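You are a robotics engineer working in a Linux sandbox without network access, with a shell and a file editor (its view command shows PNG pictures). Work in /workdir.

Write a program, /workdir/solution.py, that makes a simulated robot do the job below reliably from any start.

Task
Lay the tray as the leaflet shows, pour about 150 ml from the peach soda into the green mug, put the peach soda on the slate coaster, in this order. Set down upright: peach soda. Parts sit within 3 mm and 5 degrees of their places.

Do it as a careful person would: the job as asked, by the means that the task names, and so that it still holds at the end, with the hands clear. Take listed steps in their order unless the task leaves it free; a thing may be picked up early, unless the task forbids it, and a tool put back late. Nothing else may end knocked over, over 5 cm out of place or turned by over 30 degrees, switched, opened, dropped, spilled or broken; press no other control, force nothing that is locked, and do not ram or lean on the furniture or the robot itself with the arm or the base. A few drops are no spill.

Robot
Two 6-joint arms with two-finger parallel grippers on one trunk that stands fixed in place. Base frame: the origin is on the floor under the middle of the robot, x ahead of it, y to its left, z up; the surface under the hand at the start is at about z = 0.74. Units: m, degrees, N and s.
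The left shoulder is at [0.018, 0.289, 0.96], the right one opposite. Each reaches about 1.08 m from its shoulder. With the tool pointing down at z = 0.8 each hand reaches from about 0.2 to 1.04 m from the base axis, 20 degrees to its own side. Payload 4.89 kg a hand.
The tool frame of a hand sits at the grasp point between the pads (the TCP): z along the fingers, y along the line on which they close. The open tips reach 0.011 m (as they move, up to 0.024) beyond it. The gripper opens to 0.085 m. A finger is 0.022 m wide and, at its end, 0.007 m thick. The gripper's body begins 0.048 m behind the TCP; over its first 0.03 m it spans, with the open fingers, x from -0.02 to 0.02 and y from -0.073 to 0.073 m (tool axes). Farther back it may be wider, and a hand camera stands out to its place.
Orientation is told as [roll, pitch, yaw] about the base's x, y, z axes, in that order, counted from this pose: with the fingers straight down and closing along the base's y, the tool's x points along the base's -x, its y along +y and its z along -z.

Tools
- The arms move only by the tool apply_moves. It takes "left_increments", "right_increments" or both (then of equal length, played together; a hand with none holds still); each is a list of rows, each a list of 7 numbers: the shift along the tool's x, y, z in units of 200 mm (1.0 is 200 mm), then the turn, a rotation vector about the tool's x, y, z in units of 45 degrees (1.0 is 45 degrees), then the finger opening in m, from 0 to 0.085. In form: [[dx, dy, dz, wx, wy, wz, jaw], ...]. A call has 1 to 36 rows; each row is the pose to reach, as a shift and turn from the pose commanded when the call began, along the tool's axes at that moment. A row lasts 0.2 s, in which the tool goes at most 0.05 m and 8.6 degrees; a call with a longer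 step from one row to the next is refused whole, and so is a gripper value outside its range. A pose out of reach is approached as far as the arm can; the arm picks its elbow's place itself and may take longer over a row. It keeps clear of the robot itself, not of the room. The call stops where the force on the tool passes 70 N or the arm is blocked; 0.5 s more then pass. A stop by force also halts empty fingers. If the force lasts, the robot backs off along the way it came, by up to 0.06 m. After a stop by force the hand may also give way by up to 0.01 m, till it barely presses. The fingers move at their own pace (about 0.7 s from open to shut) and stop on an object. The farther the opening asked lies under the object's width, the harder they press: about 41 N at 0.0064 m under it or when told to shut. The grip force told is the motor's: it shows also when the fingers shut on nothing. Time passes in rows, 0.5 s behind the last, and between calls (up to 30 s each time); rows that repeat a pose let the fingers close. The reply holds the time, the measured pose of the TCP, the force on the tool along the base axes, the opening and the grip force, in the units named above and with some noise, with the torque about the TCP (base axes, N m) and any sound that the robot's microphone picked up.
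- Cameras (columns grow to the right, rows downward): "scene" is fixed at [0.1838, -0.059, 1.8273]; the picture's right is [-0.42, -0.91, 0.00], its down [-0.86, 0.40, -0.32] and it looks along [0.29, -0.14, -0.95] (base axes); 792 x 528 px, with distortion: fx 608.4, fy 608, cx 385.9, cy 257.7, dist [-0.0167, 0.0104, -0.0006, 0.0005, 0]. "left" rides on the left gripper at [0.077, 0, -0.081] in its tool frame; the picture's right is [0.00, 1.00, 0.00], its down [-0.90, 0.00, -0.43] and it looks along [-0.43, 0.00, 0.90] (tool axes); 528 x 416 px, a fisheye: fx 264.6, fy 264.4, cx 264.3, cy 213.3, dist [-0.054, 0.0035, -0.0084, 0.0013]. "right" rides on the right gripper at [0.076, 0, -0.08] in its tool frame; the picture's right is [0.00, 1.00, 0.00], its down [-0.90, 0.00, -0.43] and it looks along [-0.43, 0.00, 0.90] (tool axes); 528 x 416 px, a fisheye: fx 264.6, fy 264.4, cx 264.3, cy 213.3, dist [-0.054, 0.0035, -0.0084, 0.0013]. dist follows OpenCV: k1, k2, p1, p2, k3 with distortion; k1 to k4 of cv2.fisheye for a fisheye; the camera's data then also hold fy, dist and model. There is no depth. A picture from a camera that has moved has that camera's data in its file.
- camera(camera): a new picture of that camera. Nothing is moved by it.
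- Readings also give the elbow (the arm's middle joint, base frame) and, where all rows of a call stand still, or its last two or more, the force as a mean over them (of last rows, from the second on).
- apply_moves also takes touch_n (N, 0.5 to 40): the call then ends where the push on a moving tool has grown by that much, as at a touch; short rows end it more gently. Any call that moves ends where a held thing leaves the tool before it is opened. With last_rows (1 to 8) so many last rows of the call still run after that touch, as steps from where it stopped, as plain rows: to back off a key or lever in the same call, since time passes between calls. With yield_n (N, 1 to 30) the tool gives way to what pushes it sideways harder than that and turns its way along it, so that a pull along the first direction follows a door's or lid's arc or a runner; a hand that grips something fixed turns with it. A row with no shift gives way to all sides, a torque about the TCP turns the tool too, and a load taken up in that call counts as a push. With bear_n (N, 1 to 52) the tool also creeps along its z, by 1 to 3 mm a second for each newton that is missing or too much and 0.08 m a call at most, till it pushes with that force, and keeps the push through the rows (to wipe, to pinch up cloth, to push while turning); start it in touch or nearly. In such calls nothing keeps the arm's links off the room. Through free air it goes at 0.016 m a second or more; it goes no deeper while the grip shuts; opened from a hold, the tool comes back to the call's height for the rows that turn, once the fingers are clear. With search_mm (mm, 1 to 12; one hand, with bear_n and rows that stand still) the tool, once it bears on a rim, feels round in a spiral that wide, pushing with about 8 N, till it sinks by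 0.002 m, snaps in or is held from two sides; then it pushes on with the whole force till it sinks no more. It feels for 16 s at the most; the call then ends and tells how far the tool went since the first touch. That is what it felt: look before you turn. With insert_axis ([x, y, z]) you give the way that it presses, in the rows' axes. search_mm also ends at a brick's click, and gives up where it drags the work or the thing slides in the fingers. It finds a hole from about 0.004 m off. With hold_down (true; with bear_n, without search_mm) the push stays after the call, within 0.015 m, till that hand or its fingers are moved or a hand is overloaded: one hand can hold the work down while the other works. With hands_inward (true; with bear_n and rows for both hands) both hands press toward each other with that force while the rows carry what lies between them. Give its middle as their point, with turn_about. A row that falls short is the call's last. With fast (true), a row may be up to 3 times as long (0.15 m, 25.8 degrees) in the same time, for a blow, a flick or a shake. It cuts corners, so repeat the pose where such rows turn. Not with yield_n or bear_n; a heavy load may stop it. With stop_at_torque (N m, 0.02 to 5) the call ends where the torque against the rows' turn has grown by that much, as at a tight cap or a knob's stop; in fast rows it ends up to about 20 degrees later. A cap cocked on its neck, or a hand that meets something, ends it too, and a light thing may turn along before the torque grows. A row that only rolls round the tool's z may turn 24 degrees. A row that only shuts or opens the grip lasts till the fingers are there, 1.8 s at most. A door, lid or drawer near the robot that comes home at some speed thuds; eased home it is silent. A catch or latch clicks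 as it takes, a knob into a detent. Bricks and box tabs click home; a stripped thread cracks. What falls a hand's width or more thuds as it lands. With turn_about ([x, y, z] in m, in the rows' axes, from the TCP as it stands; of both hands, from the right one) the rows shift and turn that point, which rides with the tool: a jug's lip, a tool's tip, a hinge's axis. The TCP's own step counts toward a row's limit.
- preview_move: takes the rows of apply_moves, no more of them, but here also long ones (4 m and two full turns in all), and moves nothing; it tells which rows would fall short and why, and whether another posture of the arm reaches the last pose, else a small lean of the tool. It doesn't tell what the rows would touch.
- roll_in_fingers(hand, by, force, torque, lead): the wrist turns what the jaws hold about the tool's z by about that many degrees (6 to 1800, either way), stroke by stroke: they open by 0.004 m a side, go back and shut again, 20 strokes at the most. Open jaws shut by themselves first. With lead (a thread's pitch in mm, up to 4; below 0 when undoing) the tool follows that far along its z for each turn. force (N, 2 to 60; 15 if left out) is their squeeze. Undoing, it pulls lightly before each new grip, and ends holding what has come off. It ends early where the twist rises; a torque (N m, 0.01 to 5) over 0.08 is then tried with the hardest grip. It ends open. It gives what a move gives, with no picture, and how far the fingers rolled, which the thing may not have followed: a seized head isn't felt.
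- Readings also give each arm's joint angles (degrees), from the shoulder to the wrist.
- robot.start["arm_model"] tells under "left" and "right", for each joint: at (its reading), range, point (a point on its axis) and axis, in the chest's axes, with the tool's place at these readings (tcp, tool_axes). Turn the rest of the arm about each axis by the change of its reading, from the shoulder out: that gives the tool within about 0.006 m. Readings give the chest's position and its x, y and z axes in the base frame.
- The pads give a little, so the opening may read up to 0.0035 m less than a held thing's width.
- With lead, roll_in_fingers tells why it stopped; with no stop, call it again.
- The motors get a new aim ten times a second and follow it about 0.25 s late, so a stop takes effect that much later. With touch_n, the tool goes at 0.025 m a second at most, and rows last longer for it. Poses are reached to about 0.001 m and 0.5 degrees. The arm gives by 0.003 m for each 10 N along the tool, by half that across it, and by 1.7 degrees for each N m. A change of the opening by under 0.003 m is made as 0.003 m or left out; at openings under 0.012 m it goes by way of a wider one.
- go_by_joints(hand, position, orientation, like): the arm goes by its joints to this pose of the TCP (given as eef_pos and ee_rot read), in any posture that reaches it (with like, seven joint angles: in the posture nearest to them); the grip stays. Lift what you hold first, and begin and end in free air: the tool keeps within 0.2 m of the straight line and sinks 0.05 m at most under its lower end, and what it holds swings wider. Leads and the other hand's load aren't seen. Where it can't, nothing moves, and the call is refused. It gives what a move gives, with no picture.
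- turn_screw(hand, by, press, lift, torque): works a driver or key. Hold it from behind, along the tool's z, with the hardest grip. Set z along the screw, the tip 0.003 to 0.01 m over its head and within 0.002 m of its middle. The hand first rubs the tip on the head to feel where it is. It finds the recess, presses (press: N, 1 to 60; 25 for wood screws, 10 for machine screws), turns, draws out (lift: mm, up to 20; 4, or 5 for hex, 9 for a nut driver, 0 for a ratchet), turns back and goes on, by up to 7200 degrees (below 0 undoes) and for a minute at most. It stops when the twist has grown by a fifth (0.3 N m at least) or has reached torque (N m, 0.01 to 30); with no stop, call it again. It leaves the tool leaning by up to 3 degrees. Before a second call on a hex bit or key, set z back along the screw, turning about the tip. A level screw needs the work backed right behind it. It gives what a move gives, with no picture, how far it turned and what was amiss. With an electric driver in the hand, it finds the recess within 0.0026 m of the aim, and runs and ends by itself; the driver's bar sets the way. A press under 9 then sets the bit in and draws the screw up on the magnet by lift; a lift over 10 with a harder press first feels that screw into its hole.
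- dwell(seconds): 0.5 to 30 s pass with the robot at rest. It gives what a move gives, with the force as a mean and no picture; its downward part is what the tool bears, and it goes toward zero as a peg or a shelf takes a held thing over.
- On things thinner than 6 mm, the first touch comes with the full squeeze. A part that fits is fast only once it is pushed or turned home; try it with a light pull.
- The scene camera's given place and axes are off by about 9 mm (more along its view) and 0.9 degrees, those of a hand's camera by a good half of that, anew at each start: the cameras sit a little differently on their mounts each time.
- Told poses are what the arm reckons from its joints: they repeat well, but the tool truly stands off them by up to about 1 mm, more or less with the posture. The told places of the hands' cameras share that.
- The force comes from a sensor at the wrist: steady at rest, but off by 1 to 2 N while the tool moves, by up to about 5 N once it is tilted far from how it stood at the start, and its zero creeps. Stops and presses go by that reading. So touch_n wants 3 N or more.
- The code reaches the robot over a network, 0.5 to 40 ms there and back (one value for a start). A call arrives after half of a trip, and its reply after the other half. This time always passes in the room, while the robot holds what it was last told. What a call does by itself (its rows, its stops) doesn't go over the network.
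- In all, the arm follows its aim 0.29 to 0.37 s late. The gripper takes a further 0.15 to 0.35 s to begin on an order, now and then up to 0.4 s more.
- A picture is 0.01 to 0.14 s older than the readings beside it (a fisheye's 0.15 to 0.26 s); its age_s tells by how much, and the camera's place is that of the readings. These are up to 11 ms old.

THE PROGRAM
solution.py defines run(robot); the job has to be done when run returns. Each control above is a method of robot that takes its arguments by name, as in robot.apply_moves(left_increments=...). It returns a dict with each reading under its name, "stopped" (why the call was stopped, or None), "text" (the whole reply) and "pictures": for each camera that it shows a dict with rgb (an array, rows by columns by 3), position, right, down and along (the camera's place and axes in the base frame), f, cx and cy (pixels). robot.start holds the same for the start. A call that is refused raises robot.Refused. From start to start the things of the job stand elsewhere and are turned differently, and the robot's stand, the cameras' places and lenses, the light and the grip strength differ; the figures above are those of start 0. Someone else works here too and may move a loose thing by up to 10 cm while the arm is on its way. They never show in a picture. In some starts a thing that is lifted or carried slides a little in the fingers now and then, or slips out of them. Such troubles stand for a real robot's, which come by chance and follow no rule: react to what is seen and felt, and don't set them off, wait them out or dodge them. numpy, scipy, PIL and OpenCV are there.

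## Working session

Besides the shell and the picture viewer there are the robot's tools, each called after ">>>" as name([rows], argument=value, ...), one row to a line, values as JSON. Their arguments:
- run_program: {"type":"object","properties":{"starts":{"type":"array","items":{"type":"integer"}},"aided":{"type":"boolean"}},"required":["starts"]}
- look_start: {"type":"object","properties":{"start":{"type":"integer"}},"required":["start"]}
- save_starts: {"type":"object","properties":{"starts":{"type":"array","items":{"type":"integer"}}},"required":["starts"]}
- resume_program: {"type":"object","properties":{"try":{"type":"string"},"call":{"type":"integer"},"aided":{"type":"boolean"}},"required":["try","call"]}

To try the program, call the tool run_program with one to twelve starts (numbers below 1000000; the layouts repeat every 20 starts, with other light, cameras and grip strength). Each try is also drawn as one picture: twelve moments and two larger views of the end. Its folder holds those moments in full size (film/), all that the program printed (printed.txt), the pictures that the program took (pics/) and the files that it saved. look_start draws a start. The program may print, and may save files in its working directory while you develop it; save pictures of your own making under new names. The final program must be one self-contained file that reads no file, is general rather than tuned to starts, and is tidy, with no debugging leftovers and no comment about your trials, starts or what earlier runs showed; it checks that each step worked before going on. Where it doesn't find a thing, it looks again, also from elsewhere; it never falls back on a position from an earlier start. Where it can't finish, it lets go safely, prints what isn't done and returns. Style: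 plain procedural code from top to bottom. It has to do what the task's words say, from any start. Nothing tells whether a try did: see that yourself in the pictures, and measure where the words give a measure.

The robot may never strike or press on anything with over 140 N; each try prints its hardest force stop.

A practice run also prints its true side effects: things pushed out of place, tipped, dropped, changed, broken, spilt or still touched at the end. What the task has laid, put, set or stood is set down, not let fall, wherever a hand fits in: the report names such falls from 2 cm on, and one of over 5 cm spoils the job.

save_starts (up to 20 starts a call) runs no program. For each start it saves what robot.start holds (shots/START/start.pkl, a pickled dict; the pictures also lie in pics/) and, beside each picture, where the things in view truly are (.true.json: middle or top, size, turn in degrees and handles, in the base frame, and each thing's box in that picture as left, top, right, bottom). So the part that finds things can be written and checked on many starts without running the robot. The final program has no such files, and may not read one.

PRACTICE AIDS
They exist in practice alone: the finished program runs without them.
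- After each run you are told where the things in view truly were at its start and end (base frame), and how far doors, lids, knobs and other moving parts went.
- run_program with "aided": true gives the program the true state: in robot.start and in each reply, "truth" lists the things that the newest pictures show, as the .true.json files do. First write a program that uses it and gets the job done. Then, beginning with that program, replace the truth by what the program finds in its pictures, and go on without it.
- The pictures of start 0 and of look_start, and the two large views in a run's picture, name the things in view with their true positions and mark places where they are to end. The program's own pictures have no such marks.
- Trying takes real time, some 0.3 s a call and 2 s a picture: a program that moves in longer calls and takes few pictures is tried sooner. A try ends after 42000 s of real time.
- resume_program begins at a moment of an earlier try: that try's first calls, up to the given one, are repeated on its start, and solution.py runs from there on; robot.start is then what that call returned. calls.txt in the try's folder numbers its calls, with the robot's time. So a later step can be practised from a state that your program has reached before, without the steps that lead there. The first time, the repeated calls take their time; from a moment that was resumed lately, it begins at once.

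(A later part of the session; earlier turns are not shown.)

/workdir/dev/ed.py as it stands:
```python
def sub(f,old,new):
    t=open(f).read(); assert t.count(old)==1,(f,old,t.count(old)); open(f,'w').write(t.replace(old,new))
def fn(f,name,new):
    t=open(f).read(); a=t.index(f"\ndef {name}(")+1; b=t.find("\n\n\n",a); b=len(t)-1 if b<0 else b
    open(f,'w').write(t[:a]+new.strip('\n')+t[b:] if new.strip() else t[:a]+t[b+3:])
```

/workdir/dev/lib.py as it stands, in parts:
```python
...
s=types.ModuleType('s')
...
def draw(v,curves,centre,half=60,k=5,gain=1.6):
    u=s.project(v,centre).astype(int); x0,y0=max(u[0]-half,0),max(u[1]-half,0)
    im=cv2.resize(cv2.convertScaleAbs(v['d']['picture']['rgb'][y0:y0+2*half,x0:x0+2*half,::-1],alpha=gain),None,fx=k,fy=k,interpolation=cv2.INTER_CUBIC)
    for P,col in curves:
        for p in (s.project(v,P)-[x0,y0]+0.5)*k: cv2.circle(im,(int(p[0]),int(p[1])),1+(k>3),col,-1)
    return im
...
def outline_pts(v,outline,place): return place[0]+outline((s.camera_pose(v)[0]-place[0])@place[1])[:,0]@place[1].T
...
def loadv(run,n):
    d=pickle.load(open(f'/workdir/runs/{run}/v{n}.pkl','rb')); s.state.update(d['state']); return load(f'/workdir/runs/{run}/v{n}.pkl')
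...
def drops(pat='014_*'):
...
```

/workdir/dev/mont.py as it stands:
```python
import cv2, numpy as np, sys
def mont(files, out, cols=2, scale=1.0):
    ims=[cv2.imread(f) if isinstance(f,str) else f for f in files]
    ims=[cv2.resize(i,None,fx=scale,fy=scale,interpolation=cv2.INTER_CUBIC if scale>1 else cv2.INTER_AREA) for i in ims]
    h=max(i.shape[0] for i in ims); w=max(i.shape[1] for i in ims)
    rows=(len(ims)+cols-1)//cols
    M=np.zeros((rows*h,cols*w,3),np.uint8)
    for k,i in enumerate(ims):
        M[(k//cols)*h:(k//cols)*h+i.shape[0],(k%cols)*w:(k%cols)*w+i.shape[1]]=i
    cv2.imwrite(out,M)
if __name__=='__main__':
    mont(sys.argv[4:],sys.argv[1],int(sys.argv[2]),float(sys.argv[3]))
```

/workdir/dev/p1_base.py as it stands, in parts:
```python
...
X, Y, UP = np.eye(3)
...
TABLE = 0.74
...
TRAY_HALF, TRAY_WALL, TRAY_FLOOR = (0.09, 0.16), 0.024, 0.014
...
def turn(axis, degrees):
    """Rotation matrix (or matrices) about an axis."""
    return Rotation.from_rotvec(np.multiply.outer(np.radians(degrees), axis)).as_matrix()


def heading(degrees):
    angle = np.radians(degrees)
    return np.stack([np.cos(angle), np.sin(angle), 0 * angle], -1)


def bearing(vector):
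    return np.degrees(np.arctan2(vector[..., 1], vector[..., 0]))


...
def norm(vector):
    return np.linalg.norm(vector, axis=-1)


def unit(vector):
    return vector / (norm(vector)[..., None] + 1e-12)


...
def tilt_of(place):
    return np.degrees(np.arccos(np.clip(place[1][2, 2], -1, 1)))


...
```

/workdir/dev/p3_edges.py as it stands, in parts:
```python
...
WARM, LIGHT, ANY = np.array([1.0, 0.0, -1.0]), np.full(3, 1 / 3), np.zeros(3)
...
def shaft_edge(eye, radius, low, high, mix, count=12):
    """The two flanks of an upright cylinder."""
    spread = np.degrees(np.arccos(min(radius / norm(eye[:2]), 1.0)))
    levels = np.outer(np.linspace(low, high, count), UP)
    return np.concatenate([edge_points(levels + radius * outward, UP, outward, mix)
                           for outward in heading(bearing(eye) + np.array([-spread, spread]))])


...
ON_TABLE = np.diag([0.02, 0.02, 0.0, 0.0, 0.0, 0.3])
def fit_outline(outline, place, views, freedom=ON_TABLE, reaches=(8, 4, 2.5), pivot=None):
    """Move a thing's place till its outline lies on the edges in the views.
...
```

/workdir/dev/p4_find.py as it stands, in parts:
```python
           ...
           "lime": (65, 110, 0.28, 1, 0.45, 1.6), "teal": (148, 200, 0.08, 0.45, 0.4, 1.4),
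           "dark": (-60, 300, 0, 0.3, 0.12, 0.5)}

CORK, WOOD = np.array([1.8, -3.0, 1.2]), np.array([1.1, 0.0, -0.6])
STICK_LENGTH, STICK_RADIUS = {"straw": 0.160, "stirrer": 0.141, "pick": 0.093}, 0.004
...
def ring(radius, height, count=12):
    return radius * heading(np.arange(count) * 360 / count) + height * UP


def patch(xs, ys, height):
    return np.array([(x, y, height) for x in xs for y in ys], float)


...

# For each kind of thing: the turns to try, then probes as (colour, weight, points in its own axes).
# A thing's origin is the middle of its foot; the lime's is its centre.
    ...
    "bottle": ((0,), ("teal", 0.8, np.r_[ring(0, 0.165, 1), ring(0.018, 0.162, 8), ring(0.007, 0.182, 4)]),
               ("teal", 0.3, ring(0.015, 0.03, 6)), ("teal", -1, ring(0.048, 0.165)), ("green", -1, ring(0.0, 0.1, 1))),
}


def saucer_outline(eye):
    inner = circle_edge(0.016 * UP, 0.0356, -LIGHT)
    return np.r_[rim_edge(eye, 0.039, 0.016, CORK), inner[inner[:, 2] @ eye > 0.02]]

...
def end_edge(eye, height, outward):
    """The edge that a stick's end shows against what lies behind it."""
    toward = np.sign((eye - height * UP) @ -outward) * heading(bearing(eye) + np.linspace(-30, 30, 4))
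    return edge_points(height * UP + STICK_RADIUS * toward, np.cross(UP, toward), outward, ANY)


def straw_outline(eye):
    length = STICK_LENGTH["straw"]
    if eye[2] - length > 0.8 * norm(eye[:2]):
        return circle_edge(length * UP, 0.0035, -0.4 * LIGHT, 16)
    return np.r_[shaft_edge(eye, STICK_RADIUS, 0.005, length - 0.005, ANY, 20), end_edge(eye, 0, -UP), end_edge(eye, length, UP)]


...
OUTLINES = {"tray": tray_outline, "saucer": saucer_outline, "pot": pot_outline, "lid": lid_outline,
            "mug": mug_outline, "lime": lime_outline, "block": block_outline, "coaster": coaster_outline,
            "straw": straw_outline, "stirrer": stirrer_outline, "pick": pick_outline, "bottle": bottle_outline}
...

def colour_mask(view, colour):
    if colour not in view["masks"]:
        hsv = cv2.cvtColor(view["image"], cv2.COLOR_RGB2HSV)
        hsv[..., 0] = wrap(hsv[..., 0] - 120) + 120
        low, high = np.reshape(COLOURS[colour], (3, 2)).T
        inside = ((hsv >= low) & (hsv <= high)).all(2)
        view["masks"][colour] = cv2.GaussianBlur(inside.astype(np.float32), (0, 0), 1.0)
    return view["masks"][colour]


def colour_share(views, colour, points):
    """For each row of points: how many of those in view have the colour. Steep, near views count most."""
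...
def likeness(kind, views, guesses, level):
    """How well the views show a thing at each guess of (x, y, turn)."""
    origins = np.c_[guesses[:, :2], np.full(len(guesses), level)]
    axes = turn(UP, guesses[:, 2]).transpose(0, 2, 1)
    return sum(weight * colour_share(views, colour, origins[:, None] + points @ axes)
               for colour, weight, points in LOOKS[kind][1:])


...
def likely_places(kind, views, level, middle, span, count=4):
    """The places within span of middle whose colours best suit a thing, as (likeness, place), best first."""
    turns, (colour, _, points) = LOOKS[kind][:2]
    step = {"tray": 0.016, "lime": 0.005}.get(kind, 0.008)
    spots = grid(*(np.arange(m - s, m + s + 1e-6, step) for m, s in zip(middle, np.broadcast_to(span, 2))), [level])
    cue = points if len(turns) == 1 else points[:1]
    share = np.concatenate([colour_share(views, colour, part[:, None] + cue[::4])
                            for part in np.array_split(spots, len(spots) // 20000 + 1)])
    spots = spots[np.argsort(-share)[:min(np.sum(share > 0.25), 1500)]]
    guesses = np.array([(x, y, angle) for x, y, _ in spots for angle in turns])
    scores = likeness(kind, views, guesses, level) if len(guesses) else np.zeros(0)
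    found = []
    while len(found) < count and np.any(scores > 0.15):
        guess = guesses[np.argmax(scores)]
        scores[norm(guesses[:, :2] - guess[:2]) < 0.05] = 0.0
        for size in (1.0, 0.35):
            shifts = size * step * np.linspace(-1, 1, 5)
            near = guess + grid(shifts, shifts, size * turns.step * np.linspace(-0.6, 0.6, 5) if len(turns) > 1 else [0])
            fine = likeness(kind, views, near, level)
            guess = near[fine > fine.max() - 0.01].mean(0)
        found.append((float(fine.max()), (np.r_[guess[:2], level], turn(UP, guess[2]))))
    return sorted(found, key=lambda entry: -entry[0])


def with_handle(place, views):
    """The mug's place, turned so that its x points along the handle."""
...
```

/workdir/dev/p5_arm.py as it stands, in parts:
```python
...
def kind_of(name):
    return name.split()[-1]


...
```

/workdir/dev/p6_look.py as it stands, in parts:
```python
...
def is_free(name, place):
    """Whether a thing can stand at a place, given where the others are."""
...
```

```bash
cd /workdir/dev; export OMP_NUM_THREADS=1; cat > e1.py <<'E'
from ed import *
sub('p4_find.py','''# For each kind of thing: the turns''','''def lying_looks(colour, name):
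    """Probes for a stick of one colour that lies along x, with its middle at the origin."""
    along = STICK_LENGTH[name] * np.array([0, -0.47, 0.47, -0.35, 0.35, -0.24, 0.24, -0.12, 0.12])
    return range(0, 360, 5), (colour, 1.2, patch(along, [0], 0.005)), (colour, -1.2, patch(along, (-0.013, 0.013), 0.005))


# For each kind of thing: the turns''')
sub('p4_find.py','''("green", -1, ring(0.0, 0.1, 1))),
}''','''("green", -1, ring(0.0, 0.1, 1))),
    "straw": lying_looks("steel", "straw"),
    "stirrer": (*lying_looks("orange", "stirrer"), ("orange", 0.3, ring(0.006, 0.005, 6) + 0.062 * X)),
    "pick": (range(0, 360, 6), ("red", 0.6, ring(0.004, 0.005, 4)), ("red", -1, ring(0.016, 0.005, 6)),
             ("wood", 0.4, patch(np.linspace(-0.078, -0.02, 5), [0], 0.005)),
             ("wood", -0.4, patch(np.linspace(-0.078, -0.02, 5), (-0.01, 0.01), 0.005))),
}''')
sub('p4_find.py','''"dark": (-60, 300, 0, 0.3, 0.12, 0.5)}''','''"dark": (-60, 300, 0, 0.3, 0.12, 0.5), "steel": (-60, 300, 0, 0.36, 0.1, 0.7)}''')
sub('p4_find.py','''    step = {"tray": 0.016, "lime": 0.005}.get(kind, 0.008)''','''    step = 0.016 if kind == "tray" else 0.005 if kind in ("lime", *STICK_LENGTH) else 0.008''')
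sub('p4_find.py','''    scores = likeness(kind, views, guesses, level) if len(guesses) else np.zeros(0)
''','''    scores = np.concatenate([[], *(likeness(kind, views, guesses[k:k + 20000], level)
                                   for k in range(0, len(guesses), 20000))])
''')
open('p6_look.py','a').write('''def laid_down(name, middle, along):
    """The place of a lying stick, with its x downward."""
    left = unit(np.cross(UP, along))
    return middle - STICK_LENGTH[name] / 2 * along, np.stack([np.cross(left, along), left, along], 1)


def fallen_guesses(name, views, middle, span):
    """Places where the colours in the views suit a thing that has fallen."""
    guesses = []
    for view in views:
        for _, (point, axes) in likely_places(kind_of(name), [view], TABLE + 0.008, middle, span, count=3):
            if name == "pick":
                guesses += [laid_down(name, point + 0.005 * UP - 0.038 * along, along)
                            for along in heading(bearing(axes[:, 0]) + np.arange(0, 360, 20))]
            elif name in STICK_LENGTH:
                guesses.append(laid_down(name, point + 0.005 * UP, axes[:, 0]))
            else:
                guesses.append(with_handle((point, axes), [view])[0] if name == "mug" else (point, axes))
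    return guesses


def fit_fallen(name, guess, views):
    """Fit a thing's outline, letting it lie at any height and slope. Returns the place and the fit."""
    outline, half = OUTLINES[kind_of(name)], STICK_LENGTH.get(name, 0.0) / 2
    place, share = fit_outline(outline, guess, views, np.diag([0.005, 0.005, 0.01, 0.12, 0.12, 0.15]),
                               (12, 7, 4, 2.5), guess[0] + half * guess[1][:, 2])
    if half and tilt_of(place) > 45:
        return laid_down(name, place[0] + half * place[1][:, 2], place[1][:, 2]), share
    if tilt_of(place) < 8:
        return fit_outline(outline, (place[0], turn(UP, bearing(place[1][:, 0]))), views,
                           ON_TABLE + np.diag([0, 0, 0.01, 0, 0, 0]))
    return place, share


''')
E
python3 e1.py; cat > t4.py <<'E'
from lib import *
import time
MID={'saucer':(0,0,.008),'pot':(0,0,.025),'lid':(0,0,.016),'mug':(.0175,0,.044),'lime':(0,0,0),'straw':(0,0,.08),'stirrer':(0,0,.0705),'pick':(0,0,.0465)}
out={}
for run,n,name,t in drops():
    if name=='lime' or not any(k in name for k in sys.argv[1].split(',')): continue
    V=[loadv(run,k) for k in (n-2,n-1,n)]; t0=time.time()
    G=s.fallen_guesses(name,V,V[0]['tool'][0][:2],0.25); t1=time.time()
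    F=sorted([s.fit_fallen(name,g,V) for g in G if s.is_free(name,g)],key=lambda f:-f[1])
    E=[(p[0]+p[1]@MID[s.kind_of(name)]-t['centre'])*1000 for p,q in F]
    wrong=max([q for (p,q),e in zip(F,E) if s.norm(e)>10]+[0])
    print(run[-2:],name,len(G),len(F),f'{t1-t0:.1f}s {time.time()-t1:.1f}s',*((f'q {F[0][1]:.2f} err {E[0]} tilt {s.tilt_of(F[0][0]):.1f}/{t["tilt"]} wrong {wrong:.2f}',) if F else ()),flush=True)
E
python3 t4.py saucer,mug,pot,lid,straw,stirrer > /tmp/o1 & python3 t4.py pick > /tmp/o2; wait; sort -k2,2 /tmp/o1 /tmp/o2
```

```text
64 lid 8 8 0.1s 1.1s q 0.71 err [ 1.02 -1.16 -0.4 ] tilt 0.0/0 wrong 0.40
65 lid 9 8 0.1s 1.0s q 0.86 err [ 0.61 -0.41 -1.76] tilt 0.0/0 wrong 0.39
67 lid 5 5 0.1s 0.8s q 0.92 err [ 1.17 -0.7   0.22] tilt 0.0/0 wrong 0.26
63 mug 4 4 0.1s 0.6s q 0.91 err [-0.18 -0.12  0.48] tilt 0.0/0 wrong 0.11
60 pick 54 54 0.1s 5.2s q 0.34 err [ 25.83   4.62 -32.24] tilt 85.8/0 wrong 0.34
61 pick 72 52 0.1s 5.4s q 0.90 err [-0.75  0.97  3.91] tilt 90.8/87 wrong 0.58
62 pick 90 45 0.1s 4.8s q 0.81 err [ 0.74 -0.28  0.52] tilt 87.8/87 wrong 0.64
63 pick 54 54 0.1s 5.5s q 0.99 err [-0.37  0.26  0.38] tilt 69.2/68 wrong 0.72
64 pick 54 48 0.1s 5.2s q 0.94 err [ 0.25 -1.32  3.01] tilt 95.3/95 wrong 0.65
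65 pick 72 36 0.1s 3.9s q 0.91 err [-0.53  0.69 -0.18] tilt 86.1/87 wrong 0.67
66 pick 108 68 0.1s 7.4s q 0.66 err [-0.44 -0.46  6.33] tilt 97.8/87 wrong 0.55
67 pick 72 33 0.1s 3.6s q 0.77 err [-0.94 -0.    1.42] tilt 89.8/87 wrong 0.63
60 pot 3 3 0.1s 0.4s q 0.84 err [-0.54  0.31 -0.43] tilt 0.0/0 wrong 0.00
66 pot 4 4 0.0s 0.5s q 0.84 err [0.15 0.47 0.22] tilt 0.0/0 wrong 0.21
61 right saucer 5 3 0.0s 0.3s q 0.87 err [-0.57  0.39  2.54] tilt 0.0/0 wrong 0.00
62 right saucer 5 3 0.0s 0.3s q 0.94 err [ 0.39 -1.74  1.8 ] tilt 0.0/0 wrong 0.00
63 right saucer 6 3 0.0s 0.2s q 0.93 err [-1.17 -0.67  1.87] tilt 21.2/22 wrong 0.00
60 stirrer 9 6 0.1s 0.5s q 0.99 err [0.03 0.54 0.59] tilt 76.2/77 wrong 0.34
61 stirrer 9 9 0.1s 0.8s q 0.96 err [ 0.95  1.35 -0.3 ] tilt 88.4/88 wrong 0.53
62 stirrer 9 6 0.1s 0.5s q 0.89 err [ 0.15 -0.72  0.53] tilt 94.3/95 wrong 0.47
63 stirrer 9 9 0.1s 0.8s q 0.99 err [-0.74 -0.17  1.95] tilt 90.7/90 wrong 0.50
64 stirrer 9 6 0.1s 0.5s q 0.97 err [-0.92 -0.43  2.49] tilt 87.0/88 wrong 0.43
65 stirrer 9 8 0.1s 0.8s q 0.95 err [-0.28 -0.07  2.64] tilt 92.0/92 wrong 0.57
66 stirrer 9 9 0.1s 0.9s q 1.00 err [-0.7  -0.38  0.58] tilt 88.5/88 wrong 0.59
67 stirrer 8 8 0.1s 0.7s q 0.80 err [ 0.82 -0.36  0.49] tilt 91.8/92 wrong 0.55
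60 straw 9 9 0.9s 0.7s q 0.84 err [ 62.44 -33.54  -9.99] tilt 86.6/90 wrong 0.84
61 straw 9 8 0.9s 0.8s q 0.75 err [ 47.49 -61.82 -15.18] tilt 88.6/96 wrong 0.75
62 straw 9 9 1.0s 0.9s q 0.87 err [-125.22  -53.94  -77.68] tilt 89.8/0 wrong 0.87
63 straw 9 9 1.0s 0.8s q 0.82 err [  65.66 -186.37    2.67] tilt 93.9/77 wrong 0.82
64 straw 9 9 1.0s 1.0s q 0.78 err [ -44.6  -124.83   -2.7 ] tilt 89.5/90 wrong 0.78
65 straw 9 9 0.7s 0.9s q 0.72 err [  30.2  -170.64  -75.56] tilt 90.7/0 wrong 0.72
66 straw 9 8 1.0s 0.8s q 0.83 err [ 20.14 -51.07 -12.21] tilt 90.3/79 wrong 0.83
67 straw 9 9 1.4s 0.9s q 0.86 err [-25.39  84.58   4.6 ] tilt 90.3/90 wrong 0.86
```

```bash
cd /workdir/dev; export OMP_NUM_THREADS=1; cat > e1.py <<'E'
from ed import *
sub('p4_find.py','''def colour_mask(view, colour):''','''def thin_mask(view):
    """Where a picture shows a narrow stripe that is darker or less warm than what lies on both its sides."""
    layers = np.dstack([view["image"][..., 2], view["image"] @ (1.5 * WARM)])
    return cv2.morphologyEx(layers, cv2.MORPH_BLACKHAT, np.ones((13, 13), np.uint8)).max(2) > 0.2


def colour_mask(view, colour):''')
sub('p4_find.py','''        inside = ((hsv >= low) & (hsv <= high)).all(2)
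''','''        inside = ((hsv >= low) & (hsv <= high)).all(2) & (colour != "steel" or thin_mask(view))
''')
E
python3 e1.py; python3 t4.py straw
```

```text
60 straw 9 8 0.2s 0.7s q 0.67 err [  1.48   1.61 -20.58] tilt 81.8/90 wrong 0.67
61 straw 9 7 0.2s 0.7s q 0.74 err [-0.35  0.37  0.78] tilt 83.2/96 wrong 0.53
62 straw 9 6 0.3s 0.5s q 0.47 err [ -48.   -162.89  -70.33] tilt 100.4/0 wrong 0.47
63 straw 9 9 0.3s 0.8s q 0.70 err [-0.44 -0.56 -0.73] tilt 103.3/77 wrong 0.58
64 straw 9 9 0.2s 0.8s q 0.85 err [ -43.62 -143.59   17.97] tilt 90.0/90 wrong 0.85
65 straw 9 7 0.2s 0.6s q 0.44 err [-242.08  155.88  -69.62] tilt 97.1/0 wrong 0.44
66 straw 9 9 0.2s 0.9s q 0.68 err [ 0.82  0.47 -1.45] tilt 77.5/79 wrong 0.47
67 straw 9 6 0.3s 0.6s q 0.60 err [ 1.25  0.03 -7.45] tilt 85.5/90 wrong 0.49
```

```bash
cd /workdir/dev; export OMP_NUM_THREADS=1; cat > t3.py <<'E'
from lib import *
ims=[]
for run,n,name,t in drops():
    if name!='straw' or t['tilt']==0: continue
    V=[loadv(run,k) for k in (n-2,n-1,n)]
    print(run,[[f"{sc:.2f}@{s.norm(p[0][:2]-t['centre'][:2])*1000:.0f}" for sc,p in s.likely_places(name,[v],s.TABLE+.008,V[0]['tool'][0][:2],.25,3)] for v in V])
    G=s.fallen_guesses(name,V,V[0]['tool'][0][:2],0.25)
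    F=sorted([s.fit_fallen(name,g,V) for g in G if s.is_free(name,g)],key=lambda f:-f[1])
    print('   ',[f"q{q:.2f} c{s.colour_share(V,'steel',(p[0]+np.outer(np.linspace(.005,.155,20),p[1][:,2]))[None])[0]:.2f} e{s.norm(p[0]+.08*p[1][:,2]-t['centre'])*1000:.0f}" for p,q in F])
    if run[-2:] in('60','64','67'):
        for v in V: ims.append(draw(v,[(outline_pts(v,s.straw_outline,F[0][0]),(0,0,255))],np.array(t['centre']),100,3,1.3))
mont(ims,'/tmp/a.png',3,.8)
E
python3 t3.py
```

```text
014_start60 [['0.62@34', '0.62@22', '0.37@268'], ['0.73@46', '0.73@10', '0.39@238'], ['0.65@1', '0.51@48', '0.50@57']]
    ['q0.67 c0.54 e21', 'q0.67 c0.56 e28', 'q0.60 c0.46 e32', 'q0.60 c0.47 e44', 'q0.58 c0.51 e34', 'q0.53 c0.48 e43', 'q0.42 c0.31 e68', 'q0.24 c0.12 e236']
014_start61 [['0.65@43', '0.64@11', '0.36@308'], ['0.63@9', '0.54@63', '0.36@250'], ['0.87@7', '0.76@50', '0.56@259']]
    ['q0.74 c0.49 e1', 'q0.73 c0.47 e1', 'q0.72 c0.49 e1', 'q0.53 c0.42 e45', 'q0.49 c0.44 e47', 'q0.49 c0.37 e59', 'q0.25 c0.09 e253']
014_start63 [['0.70@3', '0.59@243', '0.55@58'], ['0.93@10', '0.62@65', '0.55@66'], ['0.71@3', '0.49@58', '0.39@65']]
    ['q0.70 c0.37 e1', 'q0.69 c0.37 e1', 'q0.67 c0.38 e5', 'q0.58 c0.41 e64', 'q0.55 c0.38 e65', 'q0.52 c0.38 e60', 'q0.41 c0.18 e55', 'q0.35 c0.16 e62', 'q0.31 c0.01 e244']
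014_start64 [['0.60@13', '0.45@53', '0.37@287'], ['0.66@18', '0.63@122', '0.54@70'], ['0.78@148', '0.69@10', '0.65@91']]
    ['q0.85 c0.00 e151', 'q0.79 c0.00 e129', 'q0.73 c0.00 e101', 'q0.72 c0.48 e1', 'q0.70 c0.50 e1', 'q0.65 c0.48 e11', 'q0.57 c0.00 e64', 'q0.40 c0.37 e61', 'q0.29 c0.00 e292']
014_start66 [['0.55@14', '0.43@70', '0.35@58'], ['0.82@13', '0.59@37', '0.54@69'], ['0.54@14', '0.44@70', '0.37@249']]
    ['q0.68 c0.38 e2', 'q0.64 c0.40 e2', 'q0.60 c0.43 e2', 'q0.47 c0.20 e40', 'q0.41 c0.21 e72', 'q0.35 c0.12 e59', 'q0.34 c0.23 e73', 'q0.33 c0.19 e74', 'q0.24 c0.14 e252']
014_start67 [['0.81@2', '0.54@68', '0.47@342'], ['0.99@3', '0.74@54', '0.63@59'], ['1.05@15', '0.80@38', '0.72@76']]
    ['q0.60 c0.81 e8', 'q0.49 c0.51 e66', 'q0.45 c0.49 e71', 'q0.44 c0.75 e19', 'q0.43 c0.59 e6', 'q0.40 c0.66 e33']
```

View /tmp/a.png

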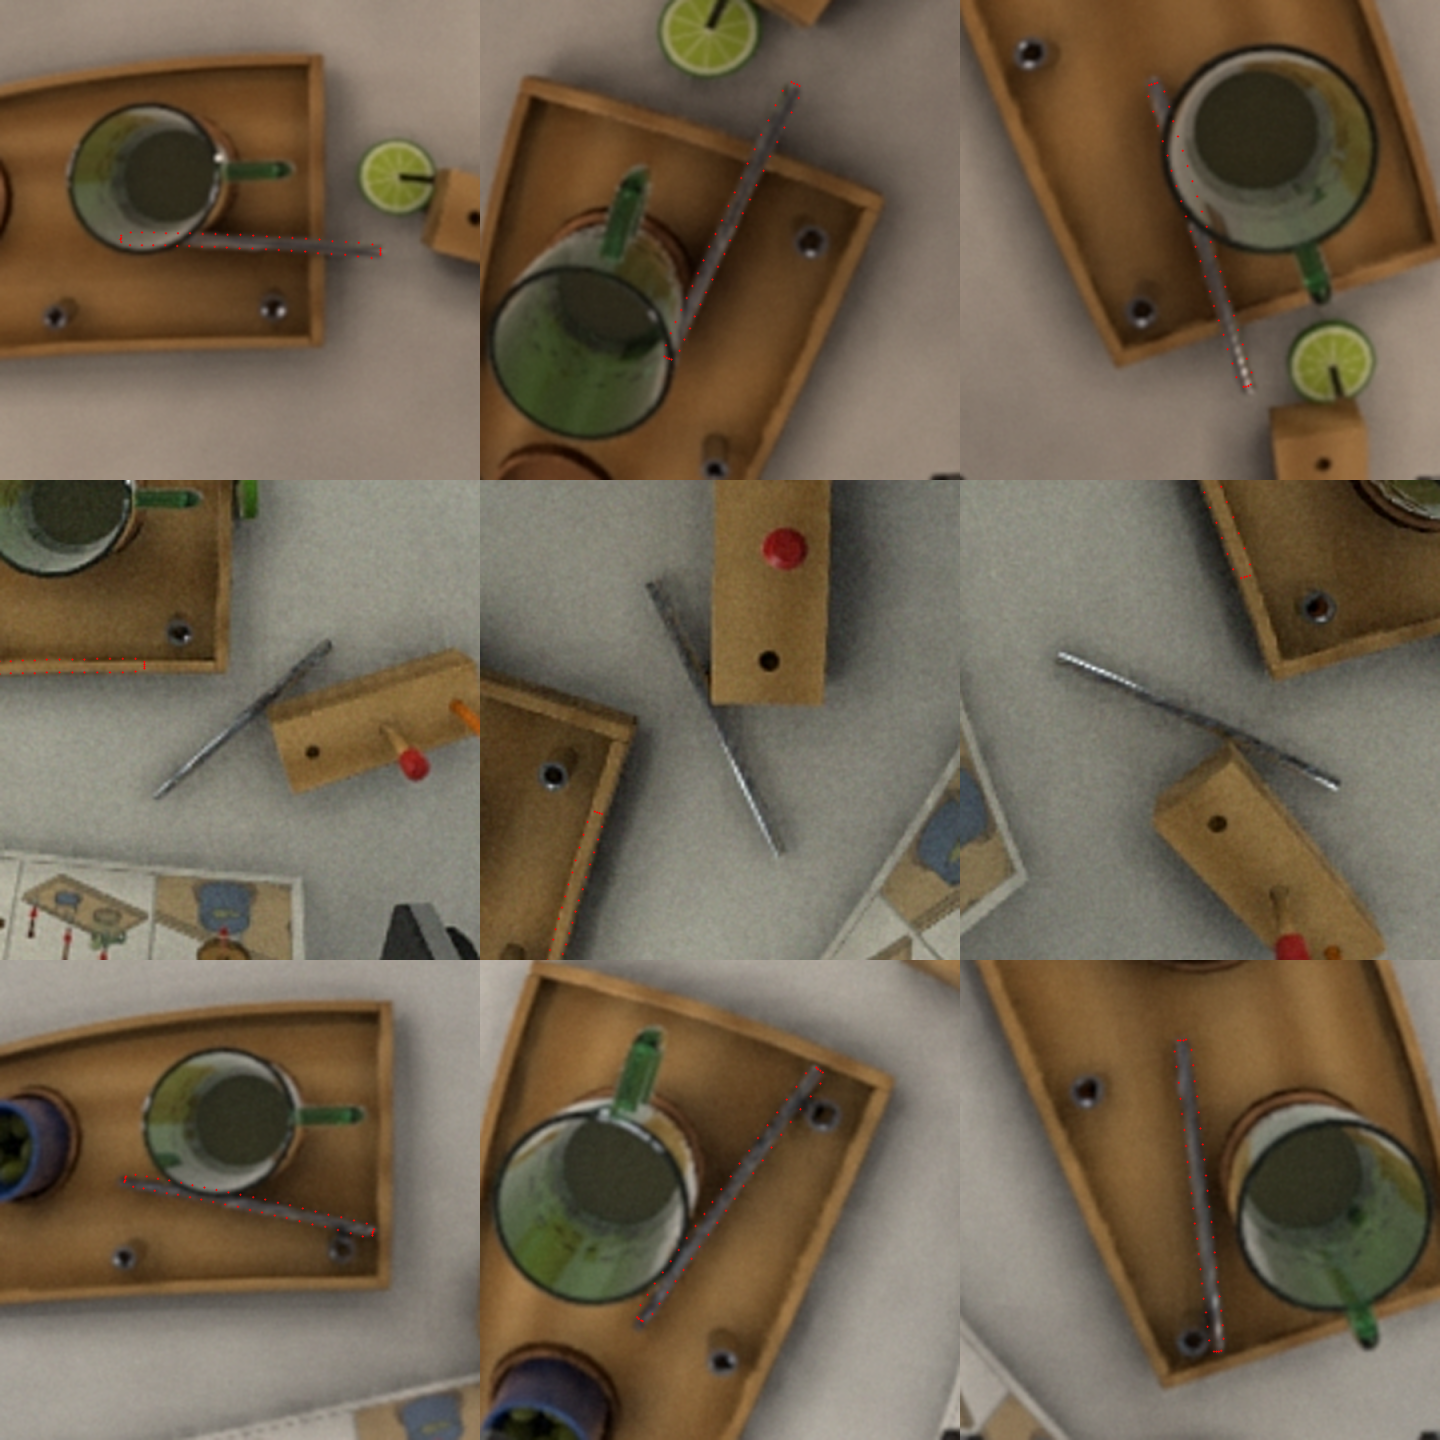

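```bash
cd /workdir/dev; export OMP_NUM_THREADS=1; cat t1.py; python3 t1.py | tail -8; cat > e1.py <<'E'
from ed import *
sub('p4_find.py','''CORK, WOOD = np.array([1.8, -3.0, 1.2]), np.array([1.1, 0.0, -0.6])''','''CORK, WOOD, STEEL = np.array([1.8, -3.0, 1.2]), np.array([1.1, 0.0, -0.6]), np.array([-1.3, 0.0, 0.6])''')
sub('p4_find.py','''    return np.r_[shaft_edge(eye, STICK_RADIUS, 0.005, length - 0.005, ANY, 20), end_edge(eye, 0, -UP), end_edge(eye, length, UP)]''',
'''    return np.r_[shaft_edge(eye, STICK_RADIUS, 0.005, length - 0.005, STEEL, 20),
                 end_edge(eye, 0, -UP), end_edge(eye, length, UP)]''')
sub('p4_find.py','''np.cross(UP, toward), outward, ANY)''','''np.cross(UP, toward), outward, STEEL)''')
sub('p4_find.py','''The edge that a stick's end''','''The edge that the straw's end''')
E
python3 e1.py; python3 t4.py straw; python3 t1.py | tail -8
```

```text
from lib import *
import time
out=[]
for d in sorted(glob.glob('../runs/01[34]_*')+glob.glob('../runs/009_*')):
    run=d.split('/')[-1]
    for n in views_before(run,'there straw'):
        v=loadv(run,n); t=tru(v,'steel straw'); pl=s.goal_of('straw') if t['centre'][2]>.83 else (s.state['things']['straw'][0],np.eye(3))
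        p,q=s.search_outline(s.straw_outline,pl,[v],np.diag([0.0005,0.0005,0,0.03,0.03,0]))
        out.append((q,s.norm((p[0]+.08*p[1][:,2]-t['centre'])[:2])*1000,t['tilt'],int(run[-2:]),n))
out=np.array(out); print(len(out)); print(out[np.argsort(out[:,0])[:8]]); print(out[np.argsort(-out[:,1])[:5]])
 [ 0.62  0.71  2.   54.   41.  ]
 [ 0.62  0.82  2.   54.   38.  ]
 [ 0.62  0.96  0.   46.   33.  ]]
[[ 0.88  2.76  0.   55.   40.  ]
 [ 0.75  1.96  0.   55.   37.  ]
 [ 0.88  1.94  0.   55.   38.  ]
 [ 0.69  1.87  0.   52.   37.  ]
 [ 0.75  1.84  0.   58.   36.  ]]
60 straw 9 8 0.2s 0.6s q 0.28 err [ 0.74 48.28  8.25] tilt 84.7/90 wrong 0.28
61 straw 9 7 0.2s 0.5s q 0.37 err [1.06 1.53 4.26] tilt 82.9/96 wrong 0.31
62 straw 9 6 0.2s 0.4s q 0.48 err [ -41.59 -160.7   -64.65] tilt 90.6/0 wrong 0.48
63 straw 9 9 0.2s 0.6s q 0.77 err [-0.49 -1.1  -2.38] tilt 102.0/77 wrong 0.52
64 straw 9 9 0.2s 0.6s q 0.77 err [-0.02 -0.75  0.85] tilt 90.3/90 wrong 0.58
65 straw 9 7 0.2s 0.5s q 0.29 err [-237.48  161.8   -71.87] tilt 84.7/0 wrong 0.29
66 straw 9 9 0.2s 0.7s q 0.65 err [ 0.17 -0.99 -1.49] tilt 100.8/79 wrong 0.38
67 straw 9 6 0.2s 0.4s q 0.47 err [0.4  2.12 3.01] tilt 90.1/90 wrong 0.42
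 [ 0.62  0.71  2.   54.   41.  ]
 [ 0.62  0.82  2.   54.   38.  ]
 [ 0.62  0.96  0.   46.   33.  ]]
[[ 0.88  2.76  0.   55.   40.  ]
 [ 0.75  1.96  0.   55.   37.  ]
 [ 0.88  1.94  0.   55.   38.  ]
 [ 0.69  1.87  0.   52.   37.  ]
 [ 0.75  1.84  0.   58.   36.  ]]
```

```bash
cd /workdir/dev; export OMP_NUM_THREADS=1; cat > e1.py <<'E'
from ed import *
sub('p4_find.py','''CORK, WOOD, STEEL = np.array([1.8, -3.0, 1.2]), np.array([1.1, 0.0, -0.6]), np.array([-1.3, 0.0, 0.6])''','''CORK, WOOD = np.array([1.8, -3.0, 1.2]), np.array([1.1, 0.0, -0.6])''')
sub('p4_find.py','STEEL, 20','ANY, 20'); sub('p4_find.py','outward, STEEL','outward, ANY')
sub('p6_look.py','''    for view in views:
        for _, (point, axes) in likely_places(kind_of(name), [view], TABLE + 0.008, middle, span, count=3):''','''    for level in TABLE + np.array([0.0, TRAY_FLOOR, TRAY_WALL]):
        for _, (point, axes) in likely_places(kind_of(name), views, level, middle, span, count=3):''')
sub('p6_look.py','''    place, share = fit_outline(outline, guess, views, np.diag([0.005, 0.005, 0.01, 0.12, 0.12, 0.15]),
                               (12, 7, 4, 2.5), guess[0] + half * guess[1][:, 2])
''','''    place, share = fit_outline(outline, guess, views, np.diag([0.005, 0.005, 0.01, 0.12, 0.12, 0.15]),
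                               (9, 6, 4, 2.5), guess[0] + half * guess[1][:, 2])
    if name == "straw":
        share *= colour_share(views, "steel", place[0] + np.outer(np.linspace(0, 2 * half), place[1][:, 2])[None])[0] > 0.2
''')
E
python3 e1.py; python3 t4.py saucer,mug,pot,lid,straw,stirrer > /tmp/o1 & python3 t4.py pick > /tmp/o2; wait; sort -k2,2 /tmp/o1 /tmp/o2
```

```text
60 pick 108 108 0.1s 8.5s q 0.41 err [ 22.83   8.05 -27.11] tilt 96.1/0 wrong 0.41
61 pick 54 43 0.1s 3.4s q 0.89 err [-0.7   0.91  3.62] tilt 91.1/87 wrong 0.63
62 pick 54 29 0.1s 2.3s q 0.75 err [-1.96 -0.6   6.39] tilt 95.7/87 wrong 0.67
63 pick 54 54 0.1s 4.1s q 0.99 err [-0.44  0.23  0.41] tilt 69.1/68 wrong 0.74
64 pick 54 54 0.1s 4.4s q 0.93 err [ 0.26 -1.33  2.96] tilt 95.2/95 wrong 0.57
65 pick 54 30 0.1s 2.3s q 0.90 err [-0.56  0.73 -0.07] tilt 86.1/87 wrong 0.68
66 pick 54 54 0.1s 4.2s q 0.73 err [-0.4  -0.18  4.55] tilt 95.0/87 wrong 0.58
67 pick 54 27 0.1s 2.0s q 0.79 err [-0.98  0.18  1.13] tilt 89.0/87 wrong 0.61
60 pot 3 3 0.1s 0.3s q 0.83 err [-0.54  0.28 -0.49] tilt 0.0/0 wrong 0.00
61 right saucer 6 5 0.1s 0.4s q 0.86 err [-0.45  0.35  2.14] tilt 0.0/0 wrong 0.47
62 right saucer 6 5 0.1s 0.4s q 0.94 err [ 0.37 -1.72  1.79] tilt 0.0/0 wrong 0.47
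63 right saucer 6 5 0.1s 0.3s q 0.96 err [-1.2  -0.66  1.81] tilt 21.1/22 wrong 0.55
60 stirrer 9 6 0.2s 0.4s q 1.00 err [0.04 0.55 0.57] tilt 76.2/77 wrong 0.48
61 stirrer 9 9 0.3s 0.6s q 0.94 err [0.96 1.41 0.12] tilt 88.7/88 wrong 0.57
62 stirrer 9 6 0.2s 0.4s q 0.91 err [ 0.   -0.73  0.55] tilt 94.4/95 wrong 0.51
60 straw 9 9 0.4s 0.7s q 0.67 err [  2.02  -0.45 -27.69] tilt 83.5/90 wrong 0.67
61 straw 9 9 0.6s 0.8s q 0.73 err [-0.49  0.58  0.62] tilt 96.4/96 wrong 0.68
62 straw 9 6 0.6s 0.5s q 0.38 err [-229.15  140.26  -85.9 ] tilt 86.0/0 wrong 0.38Traceback (most recent call last):
  File "/workdir/dev/t4.py", line 8, in <module>
    G=s.fallen_guesses(name,V,V[0]['tool'][0][:2],0.25); t1=time.time()
  File "sol", line 1014, in fallen_guesses
NameError: name 'view' is not defined. Did you mean: 'views'?
```

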